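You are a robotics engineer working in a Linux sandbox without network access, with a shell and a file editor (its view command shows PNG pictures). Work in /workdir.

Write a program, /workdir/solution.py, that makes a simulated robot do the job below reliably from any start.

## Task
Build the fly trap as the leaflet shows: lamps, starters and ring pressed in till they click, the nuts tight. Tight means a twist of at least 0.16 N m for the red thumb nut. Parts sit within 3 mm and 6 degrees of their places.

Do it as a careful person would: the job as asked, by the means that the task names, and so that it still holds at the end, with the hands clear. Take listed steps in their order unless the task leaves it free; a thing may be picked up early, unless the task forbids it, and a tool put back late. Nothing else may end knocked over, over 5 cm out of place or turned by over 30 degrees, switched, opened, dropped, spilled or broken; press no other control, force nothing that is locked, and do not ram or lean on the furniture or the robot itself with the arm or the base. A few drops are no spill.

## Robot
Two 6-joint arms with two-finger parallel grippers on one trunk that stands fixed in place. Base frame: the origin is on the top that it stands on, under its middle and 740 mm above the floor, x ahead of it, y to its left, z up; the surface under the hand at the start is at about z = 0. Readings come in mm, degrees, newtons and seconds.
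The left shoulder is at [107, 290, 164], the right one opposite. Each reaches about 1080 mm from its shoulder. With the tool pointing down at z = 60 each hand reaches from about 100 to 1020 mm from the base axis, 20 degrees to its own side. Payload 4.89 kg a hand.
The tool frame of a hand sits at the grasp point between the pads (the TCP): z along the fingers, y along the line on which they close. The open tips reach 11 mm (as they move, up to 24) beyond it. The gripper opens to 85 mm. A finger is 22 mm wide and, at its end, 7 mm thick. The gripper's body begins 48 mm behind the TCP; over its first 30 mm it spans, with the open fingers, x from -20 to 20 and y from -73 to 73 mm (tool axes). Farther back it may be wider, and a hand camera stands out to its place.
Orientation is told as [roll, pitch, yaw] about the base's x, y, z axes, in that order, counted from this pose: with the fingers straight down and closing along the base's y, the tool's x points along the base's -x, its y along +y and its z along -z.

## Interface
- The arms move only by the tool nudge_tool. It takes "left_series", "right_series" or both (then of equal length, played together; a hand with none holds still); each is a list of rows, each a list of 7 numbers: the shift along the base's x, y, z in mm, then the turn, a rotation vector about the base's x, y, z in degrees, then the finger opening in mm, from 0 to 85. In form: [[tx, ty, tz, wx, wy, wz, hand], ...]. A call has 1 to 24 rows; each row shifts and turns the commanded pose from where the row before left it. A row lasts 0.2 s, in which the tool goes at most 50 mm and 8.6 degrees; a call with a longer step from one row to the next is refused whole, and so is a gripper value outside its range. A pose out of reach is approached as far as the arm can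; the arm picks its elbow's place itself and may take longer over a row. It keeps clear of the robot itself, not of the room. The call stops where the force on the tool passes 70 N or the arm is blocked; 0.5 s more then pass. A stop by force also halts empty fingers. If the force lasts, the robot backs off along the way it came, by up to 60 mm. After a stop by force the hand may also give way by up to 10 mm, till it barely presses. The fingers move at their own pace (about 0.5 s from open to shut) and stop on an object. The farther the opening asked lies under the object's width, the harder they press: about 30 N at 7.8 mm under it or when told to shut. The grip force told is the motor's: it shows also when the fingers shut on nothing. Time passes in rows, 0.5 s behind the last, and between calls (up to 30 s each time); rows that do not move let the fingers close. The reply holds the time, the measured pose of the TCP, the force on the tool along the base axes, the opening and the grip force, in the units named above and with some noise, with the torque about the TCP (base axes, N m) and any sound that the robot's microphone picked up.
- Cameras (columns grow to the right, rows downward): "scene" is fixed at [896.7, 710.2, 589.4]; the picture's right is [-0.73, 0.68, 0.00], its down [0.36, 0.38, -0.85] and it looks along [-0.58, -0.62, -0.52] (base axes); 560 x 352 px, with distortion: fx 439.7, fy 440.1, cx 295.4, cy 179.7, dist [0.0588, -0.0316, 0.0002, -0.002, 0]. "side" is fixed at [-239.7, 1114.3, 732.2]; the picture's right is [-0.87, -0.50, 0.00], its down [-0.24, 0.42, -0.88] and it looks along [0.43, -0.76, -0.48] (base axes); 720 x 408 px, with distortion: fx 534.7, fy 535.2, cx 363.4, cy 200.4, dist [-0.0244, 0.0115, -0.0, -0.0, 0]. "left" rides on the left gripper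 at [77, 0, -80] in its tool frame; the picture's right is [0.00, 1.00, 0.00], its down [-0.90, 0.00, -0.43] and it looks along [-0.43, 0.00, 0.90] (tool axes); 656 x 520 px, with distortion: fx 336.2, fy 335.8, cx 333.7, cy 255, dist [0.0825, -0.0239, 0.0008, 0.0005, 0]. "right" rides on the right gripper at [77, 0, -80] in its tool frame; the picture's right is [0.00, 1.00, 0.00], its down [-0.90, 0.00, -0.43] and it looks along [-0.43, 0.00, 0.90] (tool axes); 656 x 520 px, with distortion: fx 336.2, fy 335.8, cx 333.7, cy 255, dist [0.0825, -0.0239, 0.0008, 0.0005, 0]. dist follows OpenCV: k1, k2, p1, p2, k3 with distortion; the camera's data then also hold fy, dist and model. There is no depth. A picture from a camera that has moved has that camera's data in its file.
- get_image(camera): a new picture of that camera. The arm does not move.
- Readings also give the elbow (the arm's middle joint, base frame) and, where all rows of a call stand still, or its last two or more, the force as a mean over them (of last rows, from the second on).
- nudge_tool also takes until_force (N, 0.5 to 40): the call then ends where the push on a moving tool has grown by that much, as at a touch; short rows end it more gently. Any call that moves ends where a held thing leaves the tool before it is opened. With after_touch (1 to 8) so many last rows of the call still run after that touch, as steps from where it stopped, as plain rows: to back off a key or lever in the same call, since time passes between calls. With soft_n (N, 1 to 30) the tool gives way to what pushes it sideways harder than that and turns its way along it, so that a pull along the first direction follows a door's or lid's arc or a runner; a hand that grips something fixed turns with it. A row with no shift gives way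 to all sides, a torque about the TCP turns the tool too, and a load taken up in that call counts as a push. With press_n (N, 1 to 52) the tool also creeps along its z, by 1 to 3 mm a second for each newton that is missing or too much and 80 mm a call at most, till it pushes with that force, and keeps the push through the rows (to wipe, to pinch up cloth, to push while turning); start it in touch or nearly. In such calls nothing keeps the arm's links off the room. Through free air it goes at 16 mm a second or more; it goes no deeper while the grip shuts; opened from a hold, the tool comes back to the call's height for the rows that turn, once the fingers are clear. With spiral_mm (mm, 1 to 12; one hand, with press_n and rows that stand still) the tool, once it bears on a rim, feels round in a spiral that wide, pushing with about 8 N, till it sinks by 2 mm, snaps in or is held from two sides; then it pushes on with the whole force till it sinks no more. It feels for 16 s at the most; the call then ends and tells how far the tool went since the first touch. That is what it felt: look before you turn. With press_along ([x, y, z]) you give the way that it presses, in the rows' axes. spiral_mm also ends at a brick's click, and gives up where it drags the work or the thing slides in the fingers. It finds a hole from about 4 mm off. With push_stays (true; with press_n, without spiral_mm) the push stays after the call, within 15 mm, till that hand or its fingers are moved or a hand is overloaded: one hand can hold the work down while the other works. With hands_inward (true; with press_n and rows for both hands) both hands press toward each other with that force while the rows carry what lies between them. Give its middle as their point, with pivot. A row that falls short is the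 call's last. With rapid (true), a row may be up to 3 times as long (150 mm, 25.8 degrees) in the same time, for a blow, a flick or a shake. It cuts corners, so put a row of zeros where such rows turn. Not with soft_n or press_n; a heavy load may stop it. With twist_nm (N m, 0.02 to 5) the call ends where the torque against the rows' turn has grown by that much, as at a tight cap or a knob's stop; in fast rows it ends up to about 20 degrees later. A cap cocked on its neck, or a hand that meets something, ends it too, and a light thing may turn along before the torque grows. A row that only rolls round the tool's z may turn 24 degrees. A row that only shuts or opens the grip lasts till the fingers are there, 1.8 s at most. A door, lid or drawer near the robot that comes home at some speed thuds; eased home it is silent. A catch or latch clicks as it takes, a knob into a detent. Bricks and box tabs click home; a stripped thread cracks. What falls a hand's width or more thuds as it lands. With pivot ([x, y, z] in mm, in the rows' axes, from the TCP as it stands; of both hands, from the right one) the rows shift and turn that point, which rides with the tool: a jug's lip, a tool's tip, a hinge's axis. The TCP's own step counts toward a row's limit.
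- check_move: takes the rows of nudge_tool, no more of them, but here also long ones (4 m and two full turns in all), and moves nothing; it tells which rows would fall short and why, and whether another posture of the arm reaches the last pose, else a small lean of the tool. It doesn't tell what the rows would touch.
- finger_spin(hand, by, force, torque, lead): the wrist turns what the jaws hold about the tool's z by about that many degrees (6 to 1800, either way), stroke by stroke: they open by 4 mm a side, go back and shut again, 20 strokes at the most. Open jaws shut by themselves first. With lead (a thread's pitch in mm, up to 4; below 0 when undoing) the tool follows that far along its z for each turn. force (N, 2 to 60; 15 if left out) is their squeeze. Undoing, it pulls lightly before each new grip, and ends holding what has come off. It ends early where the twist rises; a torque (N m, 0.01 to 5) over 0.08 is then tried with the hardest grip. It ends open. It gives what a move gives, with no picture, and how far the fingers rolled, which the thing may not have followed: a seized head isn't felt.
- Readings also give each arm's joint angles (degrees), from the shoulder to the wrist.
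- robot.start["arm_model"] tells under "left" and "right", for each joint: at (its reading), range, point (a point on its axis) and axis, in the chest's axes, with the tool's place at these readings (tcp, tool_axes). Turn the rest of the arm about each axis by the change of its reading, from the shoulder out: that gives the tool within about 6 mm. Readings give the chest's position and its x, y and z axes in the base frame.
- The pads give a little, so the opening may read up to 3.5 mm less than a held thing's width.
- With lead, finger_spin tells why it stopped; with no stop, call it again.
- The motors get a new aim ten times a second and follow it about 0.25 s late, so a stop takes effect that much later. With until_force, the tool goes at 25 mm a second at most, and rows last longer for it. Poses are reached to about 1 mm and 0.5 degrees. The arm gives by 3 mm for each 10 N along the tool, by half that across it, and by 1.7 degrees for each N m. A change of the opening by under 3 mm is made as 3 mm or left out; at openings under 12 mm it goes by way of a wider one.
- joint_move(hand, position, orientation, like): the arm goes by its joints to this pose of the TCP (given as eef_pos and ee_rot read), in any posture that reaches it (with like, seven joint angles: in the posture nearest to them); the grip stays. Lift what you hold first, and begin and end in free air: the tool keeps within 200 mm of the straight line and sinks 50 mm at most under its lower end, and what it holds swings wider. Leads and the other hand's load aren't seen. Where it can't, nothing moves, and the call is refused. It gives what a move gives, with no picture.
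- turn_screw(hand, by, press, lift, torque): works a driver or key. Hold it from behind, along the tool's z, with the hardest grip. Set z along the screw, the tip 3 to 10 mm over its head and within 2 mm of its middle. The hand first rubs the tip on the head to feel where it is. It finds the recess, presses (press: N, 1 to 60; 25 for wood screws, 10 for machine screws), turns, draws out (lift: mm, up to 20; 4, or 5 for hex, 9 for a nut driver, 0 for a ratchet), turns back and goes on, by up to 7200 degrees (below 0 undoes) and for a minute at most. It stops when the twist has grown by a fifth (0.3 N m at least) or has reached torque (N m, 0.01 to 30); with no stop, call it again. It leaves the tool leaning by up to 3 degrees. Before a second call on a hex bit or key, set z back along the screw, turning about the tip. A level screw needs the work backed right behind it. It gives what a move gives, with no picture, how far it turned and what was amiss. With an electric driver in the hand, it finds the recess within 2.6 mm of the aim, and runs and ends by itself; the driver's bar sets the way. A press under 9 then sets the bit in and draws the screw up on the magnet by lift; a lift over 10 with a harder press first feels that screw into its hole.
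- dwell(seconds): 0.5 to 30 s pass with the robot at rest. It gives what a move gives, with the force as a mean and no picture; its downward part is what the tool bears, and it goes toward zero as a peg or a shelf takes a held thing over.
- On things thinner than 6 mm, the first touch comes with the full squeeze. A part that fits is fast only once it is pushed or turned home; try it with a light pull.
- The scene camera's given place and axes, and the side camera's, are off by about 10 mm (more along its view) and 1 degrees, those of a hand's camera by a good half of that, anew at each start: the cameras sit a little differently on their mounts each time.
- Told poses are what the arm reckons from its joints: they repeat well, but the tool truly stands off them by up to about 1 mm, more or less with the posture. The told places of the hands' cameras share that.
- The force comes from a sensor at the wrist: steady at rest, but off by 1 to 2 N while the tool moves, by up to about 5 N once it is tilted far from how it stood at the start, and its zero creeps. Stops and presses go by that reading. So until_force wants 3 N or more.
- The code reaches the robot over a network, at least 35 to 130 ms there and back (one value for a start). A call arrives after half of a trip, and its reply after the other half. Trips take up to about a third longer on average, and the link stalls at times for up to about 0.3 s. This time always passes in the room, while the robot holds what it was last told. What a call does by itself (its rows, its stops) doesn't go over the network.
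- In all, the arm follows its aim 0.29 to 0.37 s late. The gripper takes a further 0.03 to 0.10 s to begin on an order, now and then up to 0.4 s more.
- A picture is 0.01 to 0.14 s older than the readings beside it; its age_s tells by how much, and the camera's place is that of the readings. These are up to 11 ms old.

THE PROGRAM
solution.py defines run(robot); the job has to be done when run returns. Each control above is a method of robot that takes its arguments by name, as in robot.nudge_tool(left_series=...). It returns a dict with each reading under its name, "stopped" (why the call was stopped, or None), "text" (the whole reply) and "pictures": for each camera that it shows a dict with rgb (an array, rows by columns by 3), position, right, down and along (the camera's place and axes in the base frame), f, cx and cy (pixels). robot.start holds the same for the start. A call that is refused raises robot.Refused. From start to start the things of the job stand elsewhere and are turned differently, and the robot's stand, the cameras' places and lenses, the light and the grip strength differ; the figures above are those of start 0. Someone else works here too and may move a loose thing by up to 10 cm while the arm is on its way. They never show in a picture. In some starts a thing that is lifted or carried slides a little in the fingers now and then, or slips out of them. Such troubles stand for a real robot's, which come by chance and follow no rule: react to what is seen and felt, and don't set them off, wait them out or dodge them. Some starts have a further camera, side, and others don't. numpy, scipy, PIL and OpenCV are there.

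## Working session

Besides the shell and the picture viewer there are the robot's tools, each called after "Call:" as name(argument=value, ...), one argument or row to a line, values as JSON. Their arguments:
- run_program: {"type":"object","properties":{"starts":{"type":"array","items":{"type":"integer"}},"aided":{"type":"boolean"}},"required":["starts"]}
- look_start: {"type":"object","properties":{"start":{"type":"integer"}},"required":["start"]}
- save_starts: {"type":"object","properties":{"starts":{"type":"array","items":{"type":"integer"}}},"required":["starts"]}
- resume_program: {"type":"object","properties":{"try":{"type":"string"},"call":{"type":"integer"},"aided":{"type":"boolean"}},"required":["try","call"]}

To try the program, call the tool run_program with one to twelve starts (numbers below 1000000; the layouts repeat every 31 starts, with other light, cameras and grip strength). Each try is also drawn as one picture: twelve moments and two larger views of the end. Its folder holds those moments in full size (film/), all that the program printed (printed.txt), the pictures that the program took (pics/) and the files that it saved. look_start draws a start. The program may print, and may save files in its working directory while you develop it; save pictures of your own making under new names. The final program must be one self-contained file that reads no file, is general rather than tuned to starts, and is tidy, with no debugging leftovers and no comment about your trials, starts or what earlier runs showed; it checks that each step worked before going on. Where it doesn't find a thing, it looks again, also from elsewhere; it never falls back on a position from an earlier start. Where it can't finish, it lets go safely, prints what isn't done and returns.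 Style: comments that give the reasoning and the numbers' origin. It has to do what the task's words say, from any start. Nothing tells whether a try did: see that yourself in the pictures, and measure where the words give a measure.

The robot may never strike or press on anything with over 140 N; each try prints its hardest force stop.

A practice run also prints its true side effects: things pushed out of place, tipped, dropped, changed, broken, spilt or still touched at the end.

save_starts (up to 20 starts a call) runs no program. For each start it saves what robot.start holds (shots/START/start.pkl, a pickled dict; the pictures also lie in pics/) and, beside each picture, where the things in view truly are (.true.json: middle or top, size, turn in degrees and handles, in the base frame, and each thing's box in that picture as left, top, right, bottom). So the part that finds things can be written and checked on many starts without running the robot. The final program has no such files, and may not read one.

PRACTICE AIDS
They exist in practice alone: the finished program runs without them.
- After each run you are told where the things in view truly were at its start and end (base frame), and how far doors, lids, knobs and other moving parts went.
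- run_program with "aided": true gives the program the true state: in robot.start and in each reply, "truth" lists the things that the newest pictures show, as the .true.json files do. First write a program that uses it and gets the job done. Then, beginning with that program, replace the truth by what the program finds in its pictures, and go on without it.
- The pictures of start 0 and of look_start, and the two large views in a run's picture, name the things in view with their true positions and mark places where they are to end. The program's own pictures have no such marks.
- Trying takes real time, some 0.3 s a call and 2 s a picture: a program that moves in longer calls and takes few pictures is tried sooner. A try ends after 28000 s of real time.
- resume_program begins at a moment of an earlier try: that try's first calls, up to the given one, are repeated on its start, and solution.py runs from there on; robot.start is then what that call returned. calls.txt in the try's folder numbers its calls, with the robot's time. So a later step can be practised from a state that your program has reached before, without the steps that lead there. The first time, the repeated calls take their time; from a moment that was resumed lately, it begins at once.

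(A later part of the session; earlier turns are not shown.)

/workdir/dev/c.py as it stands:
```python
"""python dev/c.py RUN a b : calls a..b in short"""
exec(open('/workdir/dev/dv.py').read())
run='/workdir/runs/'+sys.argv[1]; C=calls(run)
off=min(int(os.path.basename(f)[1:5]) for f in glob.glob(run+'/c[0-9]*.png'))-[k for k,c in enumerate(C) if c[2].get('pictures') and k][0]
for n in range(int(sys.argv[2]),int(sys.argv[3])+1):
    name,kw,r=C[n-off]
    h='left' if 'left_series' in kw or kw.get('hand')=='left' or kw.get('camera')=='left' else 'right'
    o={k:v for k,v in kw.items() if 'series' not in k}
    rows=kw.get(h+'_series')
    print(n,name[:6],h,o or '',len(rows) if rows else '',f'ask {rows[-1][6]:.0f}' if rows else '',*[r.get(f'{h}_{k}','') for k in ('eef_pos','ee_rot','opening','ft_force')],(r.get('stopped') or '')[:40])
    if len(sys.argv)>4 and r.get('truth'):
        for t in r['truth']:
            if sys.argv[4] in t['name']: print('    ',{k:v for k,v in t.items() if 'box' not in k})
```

```bash
cd /workdir && cat dev/dv.py | head -60; ls runs/026_start6/ | grep -E "f08(07|20)|c08"; python - <<'EOF'
import cv2,numpy as np
r='runs/026_start6/'
ims=[cv2.imread(r+f'c{n:04d}_{c}.png') for n,c in ((805,'left'),(807,'right'),(818,'right'),(820,'left'))]
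cv2.imwrite('tmp/a.png',np.vstack([np.hstack(ims[:2]),np.hstack(ims[2:])]))
EOF
```

```text
# loads the solution's modules into one namespace + debug helpers
import glob,pickle,json,os,sys
import numpy as np
np.set_printoptions(precision=2,suppress=True,linewidth=170)
for _f in sorted(glob.glob('/workdir/src/*.py')): exec(compile(open(_f).read(),_f,'exec'))
def _told(p):
    return frame(p['position'],Rotation.from_matrix(np.stack([p['right'],p['down'],p['along']],1)).as_matrix())
def _tool(r,h): return frame(r[h+'_eef_pos'],Rotation.from_euler('xyz',r[h+'_ee_rot'],degrees=True).as_matrix()@np.diag([-1.,1,-1]))
def loadshot(f,fix=np.zeros(6)):
    r=pickle.load(open(f,'rb')); h,p=list(r['pictures'].items())[0]
    M=shift(77,0,-80)@turn(y=-25.5)@turn(z=90); tool=frame(r[h+'_eef_pos'],_told(p)[:3,:3]@M[:3,:3].T)
    s=Shot(p,tool@M@displaced(fix),tool,r[h+'_opening']); s.told=tool@M; s.side=h; return s
def orth(s,pose,ur,vr,k=6,grid=10,gain=110):
    U,V=np.meshgrid(np.arange(ur[0],ur[1],1/k),np.arange(vr[0],vr[1],1/k))
    im=np.clip(s.colours(s.project(apply(pose,np.stack([U,V,0*U],-1))))*gain,0,255).astype(np.uint8)[...,::-1].copy(); ov=im.copy()
    for a in np.arange(np.ceil(ur[0]/grid)*grid,ur[1],grid):
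        x=int(round((a-ur[0])*k)); cv2.line(ov,(x,0),(x,im.shape[0]),(0,255,255),1)
        for m in (im,ov): cv2.putText(m,'%g'%a,(x+1,10),0,0.35,(0,255,0))
    for a in np.arange(np.ceil(vr[0]/grid)*grid,vr[1],grid):
        y=int(round((a-vr[0])*k)); cv2.line(ov,(0,y),(im.shape[1],y),(0,255,255),1)
        for m in (im,ov): cv2.putText(m,'%g'%a,(1,y-1),0,0.35,(0,255,0))
    return cv2.addWeighted(im,0.7,ov,0.3,0)
def overlay(fit,k=0,zoom=3,crop=True,pad=25):
    t=fit.trace(2.0)[k]; at,w=t.edges(1.3); s=t.shot
    im=np.clip(s.rgb*110,0,255).astype(np.uint8)[...,::-1]
    a=np.zeros(2,int); b=np.array([s.width,s.height])
    if crop and len(t.start): a=np.maximum(t.start.min(0)-pad,0).astype(int); b=np.minimum(t.start.max(0)+pad,b).astype(int)
    im=cv2.resize(im[a[1]:b[1],a[0]:b[0]],None,fx=zoom,fy=zoom,interpolation=cv2.INTER_CUBIC)
    for p,o,ww in zip(t.start,at,w):
        q=((p-a+0.5)*zoom-0.5)*8
        cv2.circle(im,(int(q[0]),int(q[1])),8,(0,255,0) if abs(o)<1 and ww>0.25 else (0,0,255),-1,cv2.LINE_AA,3)
    return im
def sheet(ims,out,W=1600):
    x=y=h=0; P=[]
    for im in ims:
        if x+im.shape[1]>W and x: x=0;y+=h;h=0
        P.append((x,y)); x+=im.shape[1]+2; h=max(h,im.shape[0]+2)
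    M=np.zeros((y+h,max(p[0]+i.shape[1] for p,i in zip(P,ims)),3),np.uint8)
    for (x,y),im in zip(P,ims): M[y:y+im.shape[0],x:x+im.shape[1]]=im
    cv2.imwrite(out,M)
def calls(run):
    f=open(f'{run}/calls.pkl','rb'); out=[]
    while True:
        try: out.append(pickle.load(f))
        except EOFError: return out
def picture(run,n,C=None):
    C=C or calls(run); h,p=list(C[n][2]['pictures'].items())[0]; p=dict(p)
    p['rgb']=cv2.imread(f'{run}/c{n:04d}_{h}.png')[...,::-1].copy(); return h,p
def survey_shots(run):
    C=calls(run); out=[]
    for n,h,tool,op,m,hv,ax in pickle.load(open(f'{run}/shots.pkl','rb')):
        s=Shot(picture(run,n,C)[1],tool@MOUNT,tool,op); s.robot=Boxes(m,hv,ax); s.side=h; s.n=n; out.append(s)
    return out
def calibrated(run):
    S=survey_shots(run); fx=pickle.load(open(f'{run}/fix.pkl','rb'))
    for s in S: s.eye=s.tool@MOUNT@displaced(fx[s.side])
    return S,fx
class Fake:
    """Kinematics-only robot for planning offline."""
    class Refused(Exception): pass
c0805_left.png
c0807_right.png
c0818_right.png
c0820_left.png
c0823_right.png
c0825_left.png
c0833_right.png
c0835_left.png
f0807_fit_held_805.jpg
f0807_fit_resting_807.jpg
f0820_fit_held_818.jpg
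f0820_fit_trap_818.jpg
f0820_fit_trap_820.jpg
```

View /workdir/tmp/a.png

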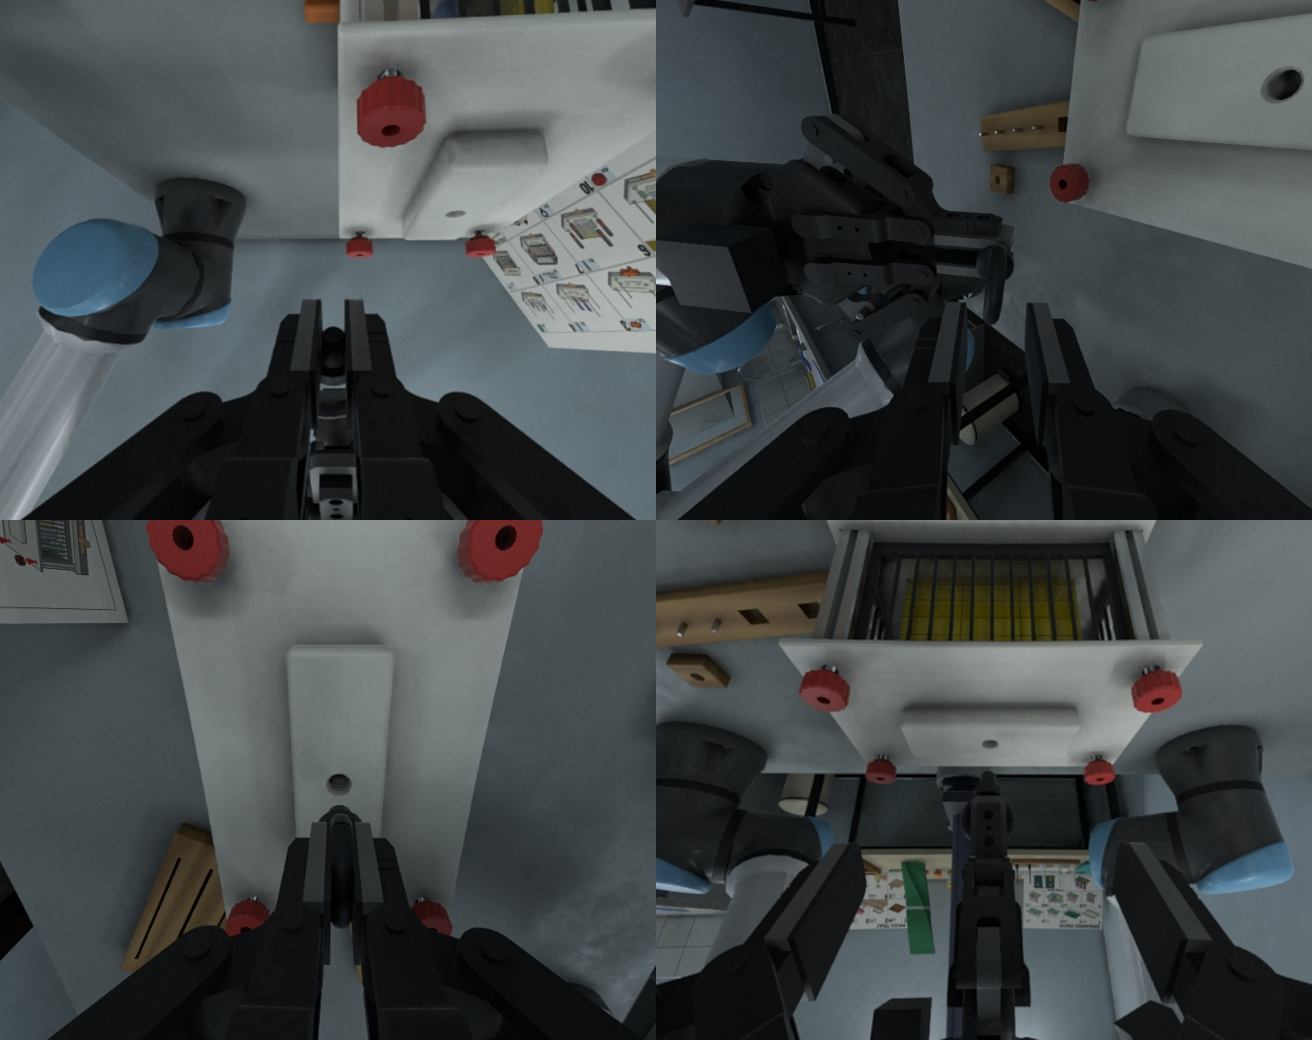

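```bash
cd /workdir && python dev/c.py 026_start4 797 808 | cut -c1-220; sed -n '/SEAT 19/,$p' runs/026_start2/log.txt | cut -c1-190 | grep -v "STATE\|genexpr" | head -50; python - <<'EOF'
import cv2,numpy as np,glob
r='runs/026_start4/'
ims=[cv2.imread(sorted(glob.glob(r+f'f{n:04d}_*'))[0]) for n in (799,808)]
cv2.imwrite('tmp/a.png',cv2.resize(np.hstack(ims),None,fx=0.7,fy=0.7,interpolation=cv2.INTER_AREA))
EOF
```

```text
797 nudge_ left  20 ask 48 [258.6, 484.8, 73.4] [0.0, 38.0, 34.4] 48.5 [-1.5, 0.1, -1.1] 
798 nudge_ left  2 ask 48 [258.6, 484.7, 73.5] [0.0, 37.9, 34.4] 48.5 [-1.7, 0.2, -0.7] 
799 get_im left {'camera': 'left'}       
800 nudge_ left  3 ask 48 [243.3, 474.7, 47.6] [0.0, 37.9, 34.4] 48.5 [-0.8, 0.0, -1.1] 
801 nudge_ left {'until_force': 6} 8 ask 48 [228.9, 465.2, 25.3] [0.0, 37.9, 34.4] 48.5 [-1.1, 0.0, -1.2] 
802 nudge_ left  1 ask 0 [230.4, 465.6, 27.4] [-0.2, 37.8, 34.0] 0.0 [2.9, -0.5, 7.2] 
803 nudge_ left  1 ask 48 [230.4, 465.5, 27.6] [0.0, 37.9, 34.0] 48.8 [-1.4, -0.1, -1.1] 
804 nudge_ left  5 ask 48 [258.8, 485.6, 71.2] [0.0, 37.9, 34.0] 48.8 [-1.2, -0.1, -1.2] 
805 check_ left  2 ask 48     
806 nudge_ left  1 ask 48 [258.7, 485.5, 71.6] [0.0, 37.9, 34.0] 48.8 [-1.6, 0.1, -1.3] 
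807 nudge_ left  2 ask 48 [258.7, 485.5, 71.6] [0.0, 37.9, 34.0] 48.8 [-1.5, 0.0, -1.2] 
808 get_im left {'camera': 'left'}       
[776 1161s c69] SEAT 19 ring build_in real 1936
[789 1190s c72]   dragged ring [199.98 549.09   7.39]
[796 1200s c72]     fit_resting < look_again [796] [0.] 48 [0. 0. 0. 0. 0. 0.] +- [15.   15.    0.4   0.15  0.15 16.  ]
[796 1200s c72]   found ring [192.23 493.87   7.39] [-0.98 -0.   -0.2 ]
[796 1200s c72] build_in:2222 / take:2192
[796 1200s c72] PRINT ring: the ring had to be moved first
[800 1206s c73]     fit_resting < look_again [800] [0.91] 105 [ 0.21 -0.21 -0.1   0.   -0.    0.02] +- [0.09 0.14 0.35 0.15 0.15 0.43]
[805 1214s c73] build_in:2222 / take:2191 / move_aside:2100 / wrapper:2415 / pick:1606 / grasp:1577
[805 1214s c73] PRINT ring: the fingers did not close on the ring
[809 1216s c74]     fit_resting < look_again [809] [0.11] 105 [-4.02 -1.73 -0.    0.   -0.   -1.45] +- [0.54 0.48 0.4  0.15 0.15 2.18]
[809 1216s c74] build_in:2222 / take:2191 / move_aside:2100 / wrapper:2415 / pick:1600
[809 1216s c74] PRINT ring: the ring is not where it was
[813 1221s c74]     fit_resting < look_again [813] [0.08] 48 [-0.87 -4.55  0.    0.   -0.    0.63] +- [1.64 1.34 0.4  0.15 0.15 5.43]
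[813 1221s c74]   found ring [182.44 476.51   7.4 ] [-0.98 -0.   -0.2 ]
[817 1225s c75]     fit_resting < look_again [817] [0.91] 105 [ 0.77 -0.42 -0.11  0.   -0.   -0.17] +- [0.12 0.11 0.35 0.15 0.15 0.44]
[822 1234s c75] build_in:2222 / take:2191 / move_aside:2100 / wrapper:2415 / pick:1606 / grasp:1577
[822 1234s c75] PRINT ring: the fingers did not close on the ring
[826 1241s c76]     fit_resting < look_again [826] [0.17] 89 [-3.97 -2.66  0.   -0.    0.    0.17] +- [1.18 1.09 0.4  0.15 0.15 2.11]
[826 1241s c76] build_in:2222 / take:2191 / move_aside:2100 / wrapper:2415 / pick:1600
[826 1241s c76] PRINT ring: the ring is not where it was
[851 1268s c76]     fit_resting < look_again [851] [0.16] 43 [ 1.25  6.36  0.   -0.    0.   -1.56] +- [2.05 2.03 0.4  0.15 0.15 8.04]
[851 1268s c76]   found ring [170.48 461.55   7.39] [-0.98 -0.   -0.2 ]
[855 1274s c77]     fit_resting < look_again [855] [0.61] 90 [-0.71  0.12 -0.01 -0.01 -0.01  0.46] +- [0.69 0.31 0.35 0.15 0.15 1.13]
[860 1282s c77] build_in:2222 / take:2191 / move_aside:2100 / wrapper:2415 / pick:1606 / grasp:1577
[860 1282s c77] PRINT ring: the fingers did not close on the ring
[864 1290s c78]     fit_resting < look_again [864] [0.17] 105 [-4.79 -3.06 -0.    0.   -0.    3.51] +- [0.4  0.37 0.4  0.15 0.15 1.1 ]
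[864 1290s c78] build_in:2222 / take:2191 / move_aside:2100 / wrapper:2415 / pick:1600
[864 1290s c78] PRINT ring: the ring is not where it was
[875 1306s c79]     fit_resting < look_again [875] [0.07] 43 [-5.81  4.62  0.   -0.   -0.   -0.05] +- [2.25 1.84 0.4  0.15 0.15 6.42]
[875 1306s c79]   found ring [156.54 452.14   7.4 ] [-0.98  0.   -0.2 ]
[882 1323s c80]     fit_resting < look_again [882] [0.79] 85 [ -1.39   2.18  -0.1    0.01   0.   -12.14] +- [0.46 0.53 0.34 0.15 0.15 2.39]
[886 1325s c80]     fit_resting < look_again [886] [0.73] 85 [-0.08  0.16 -0.02  0.   -0.   -0.41] +- [0.53 0.42 0.34 0.15 0.15 1.6 ]
[889 1330s c80]   > left nudge_tool ['stopped in row 1 (left hand): the force on the tool passed its limit a']
[890 1332s c80] build_in:2222 / take:2191 / move_aside:2100 / wrapper:2415 / pick:1607 / glide:804 / follow:797 / nudge:787
[890 1332s c80] PRINT ring: the ring slipped out of the fingers
[890 1332s c80] PRINT Stopped: the ring did not go in within 8 tries. Not done: ring.
[894 1339s c80] END real 2167
```

View /workdir/tmp/a.png

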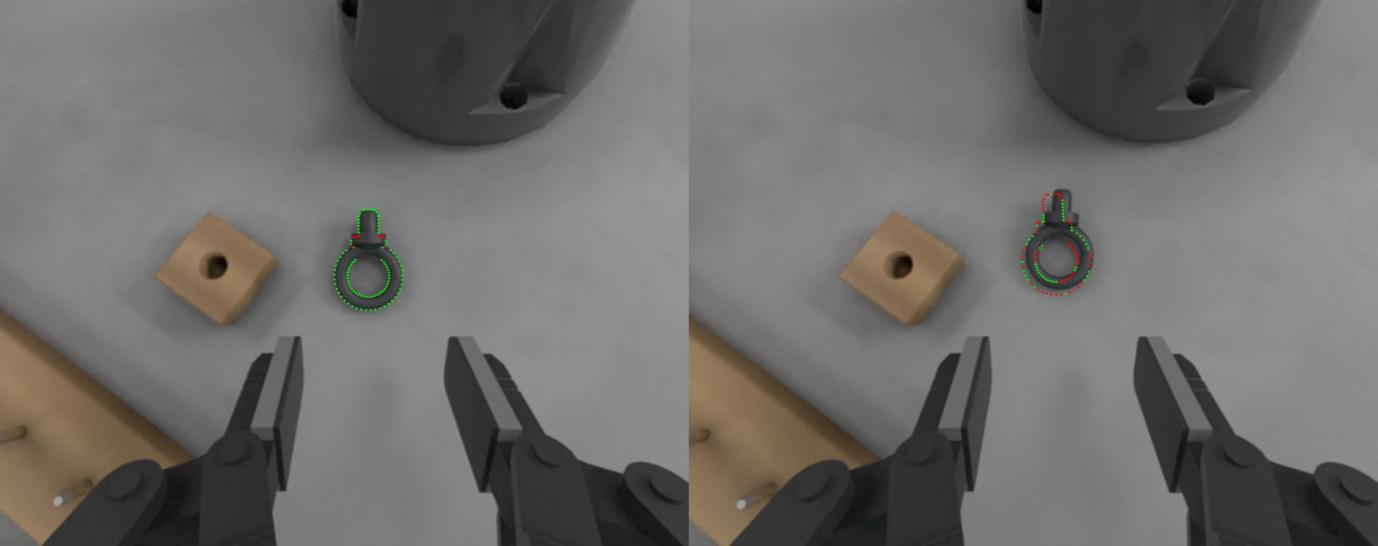

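```bash
cd /workdir && python dev/c.py 026_start2 779 790 | cut -c1-200;python dev/c.py 026_start2 886 891 | cut -c1-200; for k in 3 10 13; do echo == $k; n=$(grep -m1 "did not close" runs/026_start$k/log.txt | sed 's/\[\([0-9]*\).*/\1/'); python dev/c.py 026_start$k $((n-5)) $((n-1)) | cut -c1-200; done
```

```text
779 check_ right  1 ask 0     
780 nudge_ right  1 ask 0 [411.7, -345.8, 422.5] [0.0, 0.1, 89.8] 0.0 [0.5, -0.2, 0.6] 
781 check_ left  16 ask 38     
782 nudge_ left  10 ask 38 [411.5, 345.5, 422.2] [-0.4, 0.2, 21.4] 38.0 [-0.2, -0.7, -1.0] 
783 check_ right  23 ask 0     
784 nudge_ right  17 ask 0 [540.6, 120.5, 269.5] [2.1, -15.5, 120.1] 0.0 [1.0, 0.1, -0.4] 
785 nudge_ right  16 ask 0 [207.9, 480.9, 98.3] [-0.2, -29.7, 135.0] 0.0 [1.7, -0.1, -1.6] 
786 nudge_ right  4 ask 0 [208.4, 480.7, 53.5] [0.0, -30.2, 134.9] 0.0 [1.4, 0.6, -0.3] 
787 nudge_ right {'until_force': 4} 16 ask 0 [209.0, 480.5, 42.4] [0.0, -30.2, 134.9] 0.0 [1.1, 0.3, -0.8] stopped in row 11 (right hand): the forc
788 nudge_ right {'press_n': 5, 'press_along': [0, 0, -1]} 16 ask 0 [208.9, 540.5, 25.5] [0.0, -30.2, 135.0] 0.0 [1.1, -5.3, 7.7] 
789 nudge_ right  6 ask 0 [208.2, 541.5, 60.2] [0.0, -30.2, 134.9] 0.0 [0.6, 0.8, -1.4] 
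790 check_ right  22 ask 0     
886 get_im left {'camera': 'left'}       
887 nudge_ left  3 ask 48 [186.7, 479.4, 47.1] [-0.2, -38.1, -142.2] 48.3 [0.9, -1.8, -1.2] 
888 nudge_ left {'until_force': 6} 7 ask 48 [173.8, 468.1, 25.3] [0.1, -37.7, -142.9] 48.3 [0.9, -1.7, -1.0] 
889 nudge_ left  1 ask 0 [176.0, 469.5, 28.3] [0.5, -37.6, -142.8] 30.4 [2.8, -0.1, 1.8] stopped in row 1 (left hand): the force 
890 nudge_ left  6 ask 0 [176.6, 469.5, 59.4] [0.5, -37.6, -142.8] 0.0 [0.8, -1.9, -1.5] 
891 check_ left  16 ask 0     
== 3
87 get_im left {'camera': 'left'}       
88 nudge_ left  3 ask 17 [149.5, -205.7, 57.6] [0.0, -0.1, -30.5] 16.8 [0.6, -0.3, 0.6] 
89 nudge_ left {'until_force': 6} 7 ask 17 [150.4, -206.1, 29.6] [0.0, -0.2, -30.5] 16.8 [0.5, 0.1, 0.4] 
90 nudge_ left  1 ask 0 [150.5, -206.1, 29.5] [-0.1, -0.2, -30.5] 6.7 [0.3, 0.2, 0.5] 
91 nudge_ left  1 ask 17 [150.5, -206.1, 29.5] [-0.1, -0.2, -30.5] 16.8 [0.4, 0.1, 0.2] 
== 10
113 get_im left {'camera': 'left'}       
114 nudge_ left  3 ask 17 [136.5, -165.2, 58.5] [0.2, 0.0, -135.9] 17.6 [0.3, -0.2, 1.1] 
115 nudge_ left {'until_force': 6} 8 ask 17 [136.5, -165.7, 30.4] [0.2, 0.0, -135.9] 17.6 [0.9, 0.0, 0.6] 
116 nudge_ left  1 ask 0 [136.5, -165.7, 30.5] [0.2, 0.0, -135.9] 6.8 [0.7, 0.0, 0.6] 
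117 nudge_ left  1 ask 17 [136.5, -165.7, 30.4] [0.2, 0.0, -135.9] 16.7 [0.5, 0.1, 0.7] 
== 13
93 get_im left {'camera': 'left'}       
94 nudge_ left  3 ask 17 [1.3, -275.8, 57.9] [-0.2, -12.1, -97.7] 17.1 [-0.6, -0.4, 0.6] 
95 nudge_ left {'until_force': 6} 7 ask 17 [0.4, -281.5, 30.4] [0.2, -11.8, -98.3] 17.1 [-0.2, -0.4, 0.8] 
96 nudge_ left  1 ask 0 [0.4, -281.5, 30.4] [0.2, -11.8, -98.3] 6.8 [-0.2, -0.3, 0.9] 
97 nudge_ left  1 ask 17 [0.4, -281.5, 30.4] [0.2, -11.8, -98.3] 16.7 [-0.2, -0.3, 0.9] 
```

```bash
cd /workdir && for k in 3 10 13 9; do grep -m2 "picked" runs/026_start$k/log.txt; done; for k in 8; do echo "== $k"; sed -n '/SEAT 19/,$p' runs/026_start$k/log.txt | cut -c1-170 | grep -v "STATE\|genexpr\|fit_trap" | head -48; done
```

```text
[74 93s c13]   picked left 27.3 cost 0.0 F [ 0.4 -0.3 -0.4]
[100 139s c15]   picked left 2.7 cost 1.0 F [ 0.8  0.  -0.5]
[86 107s c16]   picked left 21.3 cost 0.0 F [ 0.6  0.  -0.1]
[100 129s c17]   picked left 23.2 cost 0.0 F [ 0.4 -0.1 -0.2]
[79 101s c14]   picked right 27.3 cost 0.0 F [ 0.3  0.2 -0.9]
[106 159s c18]   picked left 4.0 cost 2.0 F [-1.1 -2.1 -5.7]
[76 95s c13]   picked left 36.1 cost 3.1 F [0.  0.1 0.1]
[95 132s c18]   picked left 2.7 cost 1.0 F [-0.5  0.   0. ]
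== 8
[825 1210s c68] SEAT 19 ring build_in real 1983
[829 1216s c68]     fit_resting < look_again [829] [0.9] 106 [ 0.37  0.38  0.01 -0.01 -0.01  0.14] +- [0.18 0.11 0.37 0.15 0.15 0.47]
[833 1223s c68]   picked left 9.7 cost 1.0 F [0.1 0.5 0. ]
[843 1237s c68]     fit_held < measure_grip [841, 843] [0.72 0.54] 100 [ 0.52 -0.   -0.78  0.   -0.03  0.  ] +- [0.21 0.15 0.31 0.05 0.39 0.15]
[843 1237s c68]     fit_resting < hand_over [843] [0.66] 68 [-0.17 -0.78  0.37 -0.7   0.39 -0.34] +- [0.97 1.13 1.06 0.47 0.91 0.91]
[848 1244s c68]   handed to right 6.8
[854 1256s c69]   hover right watched True [  -0.35    0.49  198.61    0.07   -0.17 -179.83]
[858 1258s c69]     fit_held < measure_grip [856, 858] [1.   0.44] 49 [-0.8   0.03 -0.08 -0.    0.73 -0.  ] +- [0.3  0.18 0.57 0.05 0.72 0.15]
[863 1262s c70]     fit_held < measure_grip [861, 863] [0.   0.55] 46 [-0.28 -0.    0.15  0.    0.54 -0.  ] +- [0.46 0.2  0.48 0.05 0.93 0.15]
[866 1270s c70]    stop on way to -4: out 3.1 [   0.03    0.    165.27    0.36   -0.46 -179.97] F [ 1.9  -0.2   0.41]
[868 1274s c70]    stop on way to -4: out 3.0 [   0.11    0.54  165.18   -0.27    0.01 -179.96] F [ 1.49 -0.3   1.01]
[870 1277s c70]    stop on way to -4: out 3.3 [   0.25    0.18  165.49    0.2     0.48 -179.96] F [ 0.69 -0.7   1.31]
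[872 1281s c70]    stop on way to -4: out 3.1 [  -1.     -0.04  165.27   -0.27   -0.15 -179.46] F [ 0.39 -0.9   1.5 ]
[874 1284s c70]    stop on way to -4: out 3.2 [  -1.1    -0.04  165.37   -0.27   -0.15 -179.46] F [ 1.39 -0.1   1.21]
[876 1288s c70]    stop on way to -4: out 3.1 [  -1.65    0.2   165.27    0.83    0.32 -179.57] F [2.39 0.3  2.02]
[878 1292s c70]    stop on way to -4: out 3.2 [  -1.12   -0.09  165.37   -0.27    0.16 -179.06] F [ 1.39 -0.4   1.21]
[880 1296s c70]    stop on way to -4: out 3.3 [ -1.28   0.44 165.47   0.27  -0.02 179.74] F [ 1.69 -1.3   1.01]
[882 1300s c70]    stop on way to -4: out 3.2 [ -1.34  -0.   165.37  -0.2   -0.33 179.84] F [ 0.99 -0.4   1.11]
[884 1304s c71]    stop on way to -4: out 3.2 [  -1.02    0.19  165.36   -0.26   -0.47 -178.86] F [ 1.38 -1.3   1.91]
[886 1308s c71]    stop on way to -4: out 3.3 [  -1.8     0.16  165.46    0.36   -0.15 -179.07] F [ 1.69 -1.1   1.31]
[888 1312s c71]    stop on way to -4: out 3.4 [  -1.98    0.34  165.56    0.36    0.01 -179.67] F [ 0.29 -1.3   1.3 ]
[890 1315s c71]    stop on way to -4: out 3.3 [  -2.08    0.18  165.46    0.2    -0.31 -178.97] F [ 4.59 -1.7   1.24]
[892 1319s c71]    stop on way to -4: out 3.2 [  -2.25    0.58  165.35    0.83   -0.3  -179.17] F [ 1.7  -0.5   0.41]
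[893 1320s c71] build_in:2225 / put_in:1983 / slide_home:1905
[893 1320s c71] PRINT ring: the ring does not go in
[898 1324s c71]   hover right watched True [   0.02   -0.32  198.28    0.05    0.01 -179.86]
[902 1326s c71]     fit_held < measure_grip [900, 902] [1.   0.45] 48 [ 0.09 -0.   -0.34  0.   -0.05 -0.  ] +- [0.28 0.18 0.52 0.05 0.69 0.15]
[907 1331s c72]     fit_held < measure_grip [905, 907] [0.25 0.58] 46 [-0.23 -0.    0.32  0.    0.44 -0.  ] +- [0.37 0.2  0.43 0.05 0.8  0.15]
[910 1339s c72]    stop on way to -4: out 3.5 [ -0.12   0.19 165.66   0.63   0.11 179.67] F [0.6 0.  0.7]
[912 1342s c72]    stop on way to -4: out 3.4 [   0.12    0.18  165.55    0.46   -0.12 -179.85] F [ 1.49 -0.1   1.61]
[914 1346s c72]    stop on way to -4: out 3.4 [  -0.36    0.26  165.55    0.31    0.04 -179.85] F [ 1.19 -1.6   1.71]
[916 1350s c73]    stop on way to -4: out 3.4 [  -0.42    0.24  165.56    0.62    0.19 -179.35] F [ 3.89 -2.    1.23]
[918 1354s c73]    stop on way to -4: out 3.4 [ -0.63   0.14 165.56  -0.15  -0.2  179.95] F [5.69 0.1  0.84]
[920 1358s c73]    stop on way to -4: out 3.3 [  -0.61    0.29  165.55    0.62   -0.12 -179.56] F [ 1.99 -0.9   1.61]
[922 1361s c73]    stop on way to -4: out 3.4 [  -0.65    0.27  165.55    0.93    0.04 -179.66] F [ 3.98 -1.5   2.43]
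[924 1365s c73]    stop on way to -4: out 3.4 [  -0.7     0.29  165.65    0.62   -0.12 -179.96] F [ 1.89 -0.7   0.81]
[926 1369s c73]    stop on way to -4: out 3.6 [  -0.55    0.24  165.76    0.93    0.19 -179.56] F [ 8.21  1.19 -0.54]
[928 1373s c73]    stop on way to -4: out 3.2 [  -0.91   -0.1   165.44    0.46   -0.28 -178.75] F [2.29 0.3  1.42]
[930 1377s c73]    stop on way to -4: out 3.1 [  -0.89    0.01  165.35    1.09   -0.28 -178.86] F [ 4.   -1.7   0.33]
[932 1381s c73]    stop on way to -4: out 3.2 [  -1.15    0.27  165.45    0.77    0.03 -179.06] F [ 2.29 -0.5   1.32]
[934 1385s c73]    stop on way to -4: out 3.3 [  -1.14    0.27  165.45    1.39    0.04 -178.77] F [6.9  0.59 0.55]
[936 1389s c73]    stop on way to -4: out 3.3 [  -1.12    0.25  165.54    0.62   -0.59 -179.06] F [ 4.2  -0.   -0.37]
[937 1390s c73] build_in:2225 / put_in:1983 / slide_home:1905
[937 1390s c73] PRINT ring: the ring does not go in
[943 1395s c73]   hover right watched True [  -0.91   -0.16  196.35   -0.16   -0.28 -179.74]
[947 1397s c73]     fit_held < measure_grip [945, 947] [1.   0.38] 50 [-0.22  0.    0.34 -0.   -0.25 -0.  ] +- [0.29 0.18 0.58 0.05 0.8  0.15]
[952 1402s c74]     fit_held < measure_grip [950, 952] [0.   0.58] 46 [ 0.21 -0.   -0.36  0.    0.41 -0.  ] +- [0.35 0.2  0.45 0.05 0.8  0.15]
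[955 1410s c75]    stop on way to -4: out 3.3 [ -0.1    0.4  165.45  -0.27  -0.09 179.73] F [ 1.3  -0.2  -0.49]
```

```bash
cd /workdir && n=$(grep -n -m1 "does not sit" runs/026_start7/log.txt | cut -d: -f1); tail -n +$((n-16)) runs/026_start7/log.txt | cut -c1-170 | grep -v "STATE" | head -75
```

```text
[371 572s c33]   seat out -0.3
[371 572s c33] SEAT 6 post build_in real 920
[377 582s c33]     fit_resting < look_again [377] [0.7] 152 [ 0.01 -0.14  0.05  0.   -0.   -0.17] +- [0.17 0.28 0.38 0.15 0.15 0.6 ]
[381 589s c33]   picked right 20.0 cost 0.0 F [ 0.3 -0.3 -1.5]
[385 597s c33]   hover right watched True [ 52.42  93.45 191.31  -0.11   0.24 -89.81]
[389 600s c33]     fit_trap < place_trap [387] [0.9] 553 [-0.18  0.61 -0.62  0.05  0.05  0.04] +- [0.1  0.11 0.24 0.11 0.1  0.05]
[389 600s c34]     fit_trap < sight [389] [0.85] 331 [ 0.11  0.13  0.93  0.    0.08 -0.08] +- [0.2  0.28 0.41 0.13 0.12 0.09]
[389 600s c34]     fit_held < measure_grip [387, 389] [0.32 0.53] 339 [ 3.65  0.04  1.48 -0.01  0.2   0.01] +- [0.28 0.1  0.29 0.05 0.27 0.15]
[389 600s c34]     fit_held < <genexpr> [387, 389] [0.31 0.53] 339 [ 3.72  0.03  1.42 -0.01  0.14  0.01] +- [0.29 0.1  0.3  0.05 0.28 0.15]
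[389 600s c34]     fit_held < <genexpr> [387, 389] [0.3  0.32] 293 [10.25  0.14 -5.25  0.    6.89  0.02] +- [0.31 0.09 0.35 0.05 0.3  0.15]
[389 600s c34]     fit_held < <genexpr> [387, 389] [0.36 0.32] 331 [ 0.08 -0.11  5.17  0.01 -3.75 -0.03] +- [0.33 0.13 0.31 0.05 0.22 0.15]
[389 600s c34]     fit_held < <genexpr> [387, 389] [0.38 0.16] 211 [-4.86 -0.01  6.29 -0.    2.75  0.  ] +- [0.47 0.15 0.54 0.05 0.37 0.15]
[389 600s c34]     fit_held < <genexpr> [387, 389] [0.28 0.2 ] 390 [-9.85  0.03 13.73 -0.    0.63  0.02] +- [0.27 0.15 0.23 0.05 0.26 0.14]
[389 600s c34] build_in:2225 / put_in:1982 / line_up:1777 / measure_grip:1675
[389 600s c34] PRINT post: the post does not sit in the hand as it should
[393 604s c34]   hover right watched True [ 52.38  92.91 191.89  -0.19   0.09 -89.85]
[397 606s c34]     fit_trap < place_trap [395] [0.9] 549 [-0.02  0.03 -0.08  0.01  0.04 -0.01] +- [0.09 0.11 0.24 0.11 0.09 0.05]
[397 606s c34]     fit_trap < sight [397] [0.85] 452 [ 0.03 -0.4   0.65 -0.12  0.1  -0.05] +- [0.12 0.28 0.32 0.11 0.1  0.07]
[397 606s c35]     fit_held < measure_grip [395, 397] [0.37 0.53] 291 [ 0.69 -0.31  4.2   0.02 -0.74 -0.03] +- [0.32 0.14 0.34 0.05 0.29 0.15]
[397 606s c35]     fit_held < <genexpr> [395, 397] [0.44 0.56] 295 [-0.76 -0.35  5.68  0.02  0.09 -0.04] +- [0.31 0.11 0.34 0.05 0.26 0.15]
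[397 606s c35]     fit_held < <genexpr> [395, 397] [0.39 0.37] 191 [-3.95  0.03  6.01  0.   -6.76  0.  ] +- [0.47 0.15 0.52 0.05 0.27 0.15]
[397 606s c35]     fit_held < <genexpr> [395, 397] [0.22 0.43] 324 [-10.09  -0.12  14.02   0.01  -1.54  -0.02] +- [0.24 0.12 0.34 0.05 0.23 0.15]
[397 606s c35]     fit_held < <genexpr> [395, 397] [0.39 0.32] 191 [-3.66  0.02  5.61 -0.    4.73  0.01] +- [0.46 0.15 0.51 0.05 0.25 0.15]
[397 606s c35]     fit_held < <genexpr> [395, 397] [0.21 0.38] 336 [-8.64  0.03 12.82 -0.   -1.35  0.01] +- [0.23 0.16 0.21 0.05 0.25 0.14]
[397 606s c35] build_in:2225 / put_in:1982 / line_up:1777 / measure_grip:1675
[397 606s c35] PRINT post: the post does not sit in the hand as it should
[401 609s c35]   hover right watched True [ 52.4   92.8  191.99  -0.16   0.05 -89.84]
[405 612s c35]     fit_trap < place_trap [403] [0.9] 548 [ 0.04 -0.02  0.   -0.    0.    0.  ] +- [0.1  0.11 0.24 0.11 0.1  0.05]
[405 612s c35]     fit_trap < sight [405] [0.85] 454 [-0.12 -0.5   0.58 -0.14  0.12 -0.07] +- [0.12 0.27 0.31 0.1  0.11 0.07]
[405 612s c35]     fit_held < measure_grip [403, 405] [0.21 0.54] 282 [ 1.32 -0.1   3.54  0.01 -1.5  -0.01] +- [0.35 0.18 0.37 0.05 0.3  0.15]
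[405 612s c36]     fit_held < <genexpr> [403, 405] [0.44 0.56] 298 [-0.98 -0.35  5.85  0.02 -0.01 -0.03] +- [0.25 0.11 0.28 0.05 0.25 0.15]
[405 612s c36]     fit_held < <genexpr> [403, 405] [0.39 0.4 ] 191 [-3.93  0.03  6.01 -0.   -6.63  0.  ] +- [0.48 0.14 0.54 0.05 0.28 0.15]
[405 612s c36]     fit_held < <genexpr> [403, 405] [0.26 0.38] 324 [-9.78 -0.11 14.49  0.01 -1.55 -0.02] +- [0.28 0.13 0.28 0.05 0.26 0.15]
[405 612s c36]     fit_held < <genexpr> [403, 405] [0.4  0.39] 190 [-3.58  0.02  5.5   0.    4.68  0.01] +- [0.42 0.15 0.47 0.05 0.25 0.15]
[405 612s c36]     fit_held < <genexpr> [403, 405] [0.22 0.37] 337 [-8.82  0.03 12.91 -0.   -0.74  0.01] +- [0.27 0.15 0.24 0.05 0.32 0.14]
[410 616s c36]     fit_trap < place_trap [408] [0.91] 560 [-0.02  0.05  0.36  0.01 -0.01 -0.02] +- [0.09 0.11 0.23 0.11 0.09 0.05]
[410 616s c36]     fit_trap < sight [410] [0.85] 451 [-0.05 -0.44  0.33 -0.14  0.15 -0.05] +- [0.13 0.27 0.31 0.11 0.11 0.07]
[410 616s c36]     fit_held < measure_grip [408, 410] [0.44 0.65] 299 [-0.11 -0.33 -2.2   0.02  0.59 -0.04] +- [0.28 0.13 0.29 0.05 0.29 0.15]
[410 616s c36]     fit_held < <genexpr> [408, 410] [0.55 0.64] 293 [ 0.48  0.03 15.02 -0.    0.2  -0.01] +- [0.22 0.08 0.32 0.05 0.19 0.15]
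[410 616s c36]     fit_held < <genexpr> [408, 410] [0.31 0.47] 193 [-10.7    0.01   5.3    0.    -4.9   -0.  ] +- [0.45 0.18 0.46 0.05 0.21 0.15]
[410 616s c36]     fit_held < <genexpr> [408, 410] [0.32 0.39] 331 [-13.89   0.03  10.67  -0.    -0.58   0.  ] +- [0.25 0.12 0.24 0.05 0.23 0.15]
[410 616s c36]     fit_held < <genexpr> [408, 410] [0.31 0.33] 216 [ 2.55  0.   -7.54  0.    3.69  0.  ] +- [0.35 0.18 0.37 0.05 0.16 0.15]
[410 616s c37]     fit_held < <genexpr> [408, 410] [0.27 0.36] 334 [-13.    -0.03   8.74  -0.     2.68  -0.  ] +- [0.23 0.15 0.2  0.05 0.23 0.14]
[414 629s c37]    stop on way to 7: out 16.7 [ 54.11  92.82  57.68   0.3    0.01 -90.08] F [0.6 0.1 0.8]
[416 631s c37]    stop on way to 7: out 16.6 [ 53.42  92.96  57.57  -0.17  -0.14 -90.08] F [ 0.5 -0.6  0.5]
[418 633s c37]    stop on way to 7: out 16.8 [ 53.21  92.85  57.78  -0.02  -0.3  -90.18] F [ 3.3  -1.6   0.21]
[420 636s c37]    stop on way to 7: out 16.5 [ 51.52  93.73  57.47   0.22   0.25 -89.68] F [1.2 0.3 1.1]
[422 638s c37]    stop on way to 7: out 16.8 [ 51.43  93.13  57.77  -0.01   0.17 -90.08] F [2.9 3.3 0.4]
[424 640s c37]    stop on way to 7: out 16.6 [ 52.91  93.21  57.58   0.46   0.17 -90.07] F [ 2.9  3.  -0. ]
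[426 642s c37]    stop on way to 7: out 16.6 [ 53.31  91.65  57.58   0.06  -0.22 -90.08] F [3.3 4.  0.5]
[428 644s c37]    stop on way to 7: out 16.8 [ 50.83  90.55  57.77  -0.17   0.01 -89.98] F [3.2 3.4 0.5]
[430 647s c37]    stop on way to 7: out 16.7 [ 51.03  90.06  57.67  -0.25  -0.06 -89.88] F [3.2 3.4 0.9]
[432 649s c37]    stop on way to 7: out 16.6 [ 51.43  90.25  57.57  -0.09  -0.06 -89.88] F [1.4 2.6 1.5]
[434 651s c37]    stop on way to 7: out 16.8 [ 51.73  90.26  57.77  -0.25  -0.06 -89.88] F [0.5 0.2 0.8]
[436 654s c37]    stop on way to 7: out 16.6 [ 51.71  90.31  57.58   0.06  -0.07 -90.98] F [0.9 0.3 0.6]
[438 656s c37]    stop on way to 7: out 16.7 [ 52.53  90.59  57.68   0.3    0.33 -90.88] F [1.4  4.8  0.19]
[440 658s c37]    stop on way to 7: out 16.5 [ 52.42  89.52  57.48   0.3    0.17 -89.78] F [3.6 3.2 0.2]
[441 659s c37] build_in:2225 / put_in:1983 / slide_home:1905
[441 659s c37] PRINT post: the post does not go in
[447 670s c37]   hover right watched True [ 53.58  91.16 193.28  -0.09  -0.38 -89.78]
[451 673s c37]     fit_trap < place_trap [449] [0.89] 550 [-2.15 -5.31 -0.1   0.01  0.02 -0.1 ] +- [0.09 0.12 0.25 0.11 0.1  0.05]
[451 673s c37]     fit_trap < sight [451] [0.93] 333 [-0.74 -0.06  0.62 -0.06  0.09 -0.11] +- [0.17 0.3  0.38 0.13 0.12 0.09]
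[451 673s c37]     fit_held < measure_grip [449, 451] [0.37 0.62] 293 [ 2.39 -0.09  3.07  0.01 -0.9  -0.  ] +- [0.24 0.1  0.28 0.05 0.22 0.15]
[451 673s c37]     fit_held < <genexpr> [449, 451] [0.62 0.58] 305 [ 2.43 -0.03 15.16  0.01  0.84 -0.02] +- [0.25 0.07 0.36 0.05 0.23 0.15]
[451 673s c37]     fit_held < <genexpr> [449, 451] [0.33 0.47] 301 [ 8.38  0.01 -3.21  0.    6.96  0.01] +- [0.41 0.09 0.46 0.05 0.34 0.15]
[451 673s c37]     fit_held < <genexpr> [449, 451] [0.41 0.34] 324 [-2.34 -0.15  8.1   0.01 -6.61 -0.01] +- [0.31 0.11 0.36 0.05 0.34 0.15]
[451 673s c37]     fit_held < <genexpr> [449, 451] [0.34 0.26] 232 [ 14.45  -0.03 -11.35  -0.     5.44   0.01] +- [0.48 0.11 0.54 0.05 0.33 0.15]
[451 673s c37]     fit_held < <genexpr> [449, 451] [0.32 0.18] 380 [-9.27 -0.05 14.68  0.   -6.37 -0.  ] +- [0.29 0.12 0.27 0.05 0.32 0.14]
[453 677s c37]    stop on way to 123: out 130.8 [ 52.07  92.59 171.78  -0.11   0.26 -90.2 ] F [0.3 0.  0.7]
[455 679s c37]    stop on way to 123: out 130.9 [ 53.62  92.53 171.88  -0.11  -0.21 -89.71] F [ 0.3 -0.1  0.4]
[457 682s c37]    stop on way to 123: out 130.8 [ 52.52  93.53 171.77  -0.11  -0.21 -89.71] F [0.1 0.2 0.7]
[459 685s c37]    stop on way to 123: out 131.0 [ 51.85  92.59 171.98  -0.19   0.34 -90.2 ] F [0.4 0.1 0.3]
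[461 688s c38]    stop on way to 123: out 131.0 [ 54.08  93.28 171.98   0.36  -0.21 -90.7 ] F [ 0.6 -0.1  0.1]
[463 691s c38]    stop on way to 123: out 131.0 [ 53.33  92.31 171.98  -0.19  -0.29 -89.61] F [ 0.5 -0.1  0.5]
[465 694s c38]    stop on way to 123: out 130.9 [ 53.19  94.04 171.88   0.27   0.34 -89.09] F [-0.  -0.4  0.5]
```

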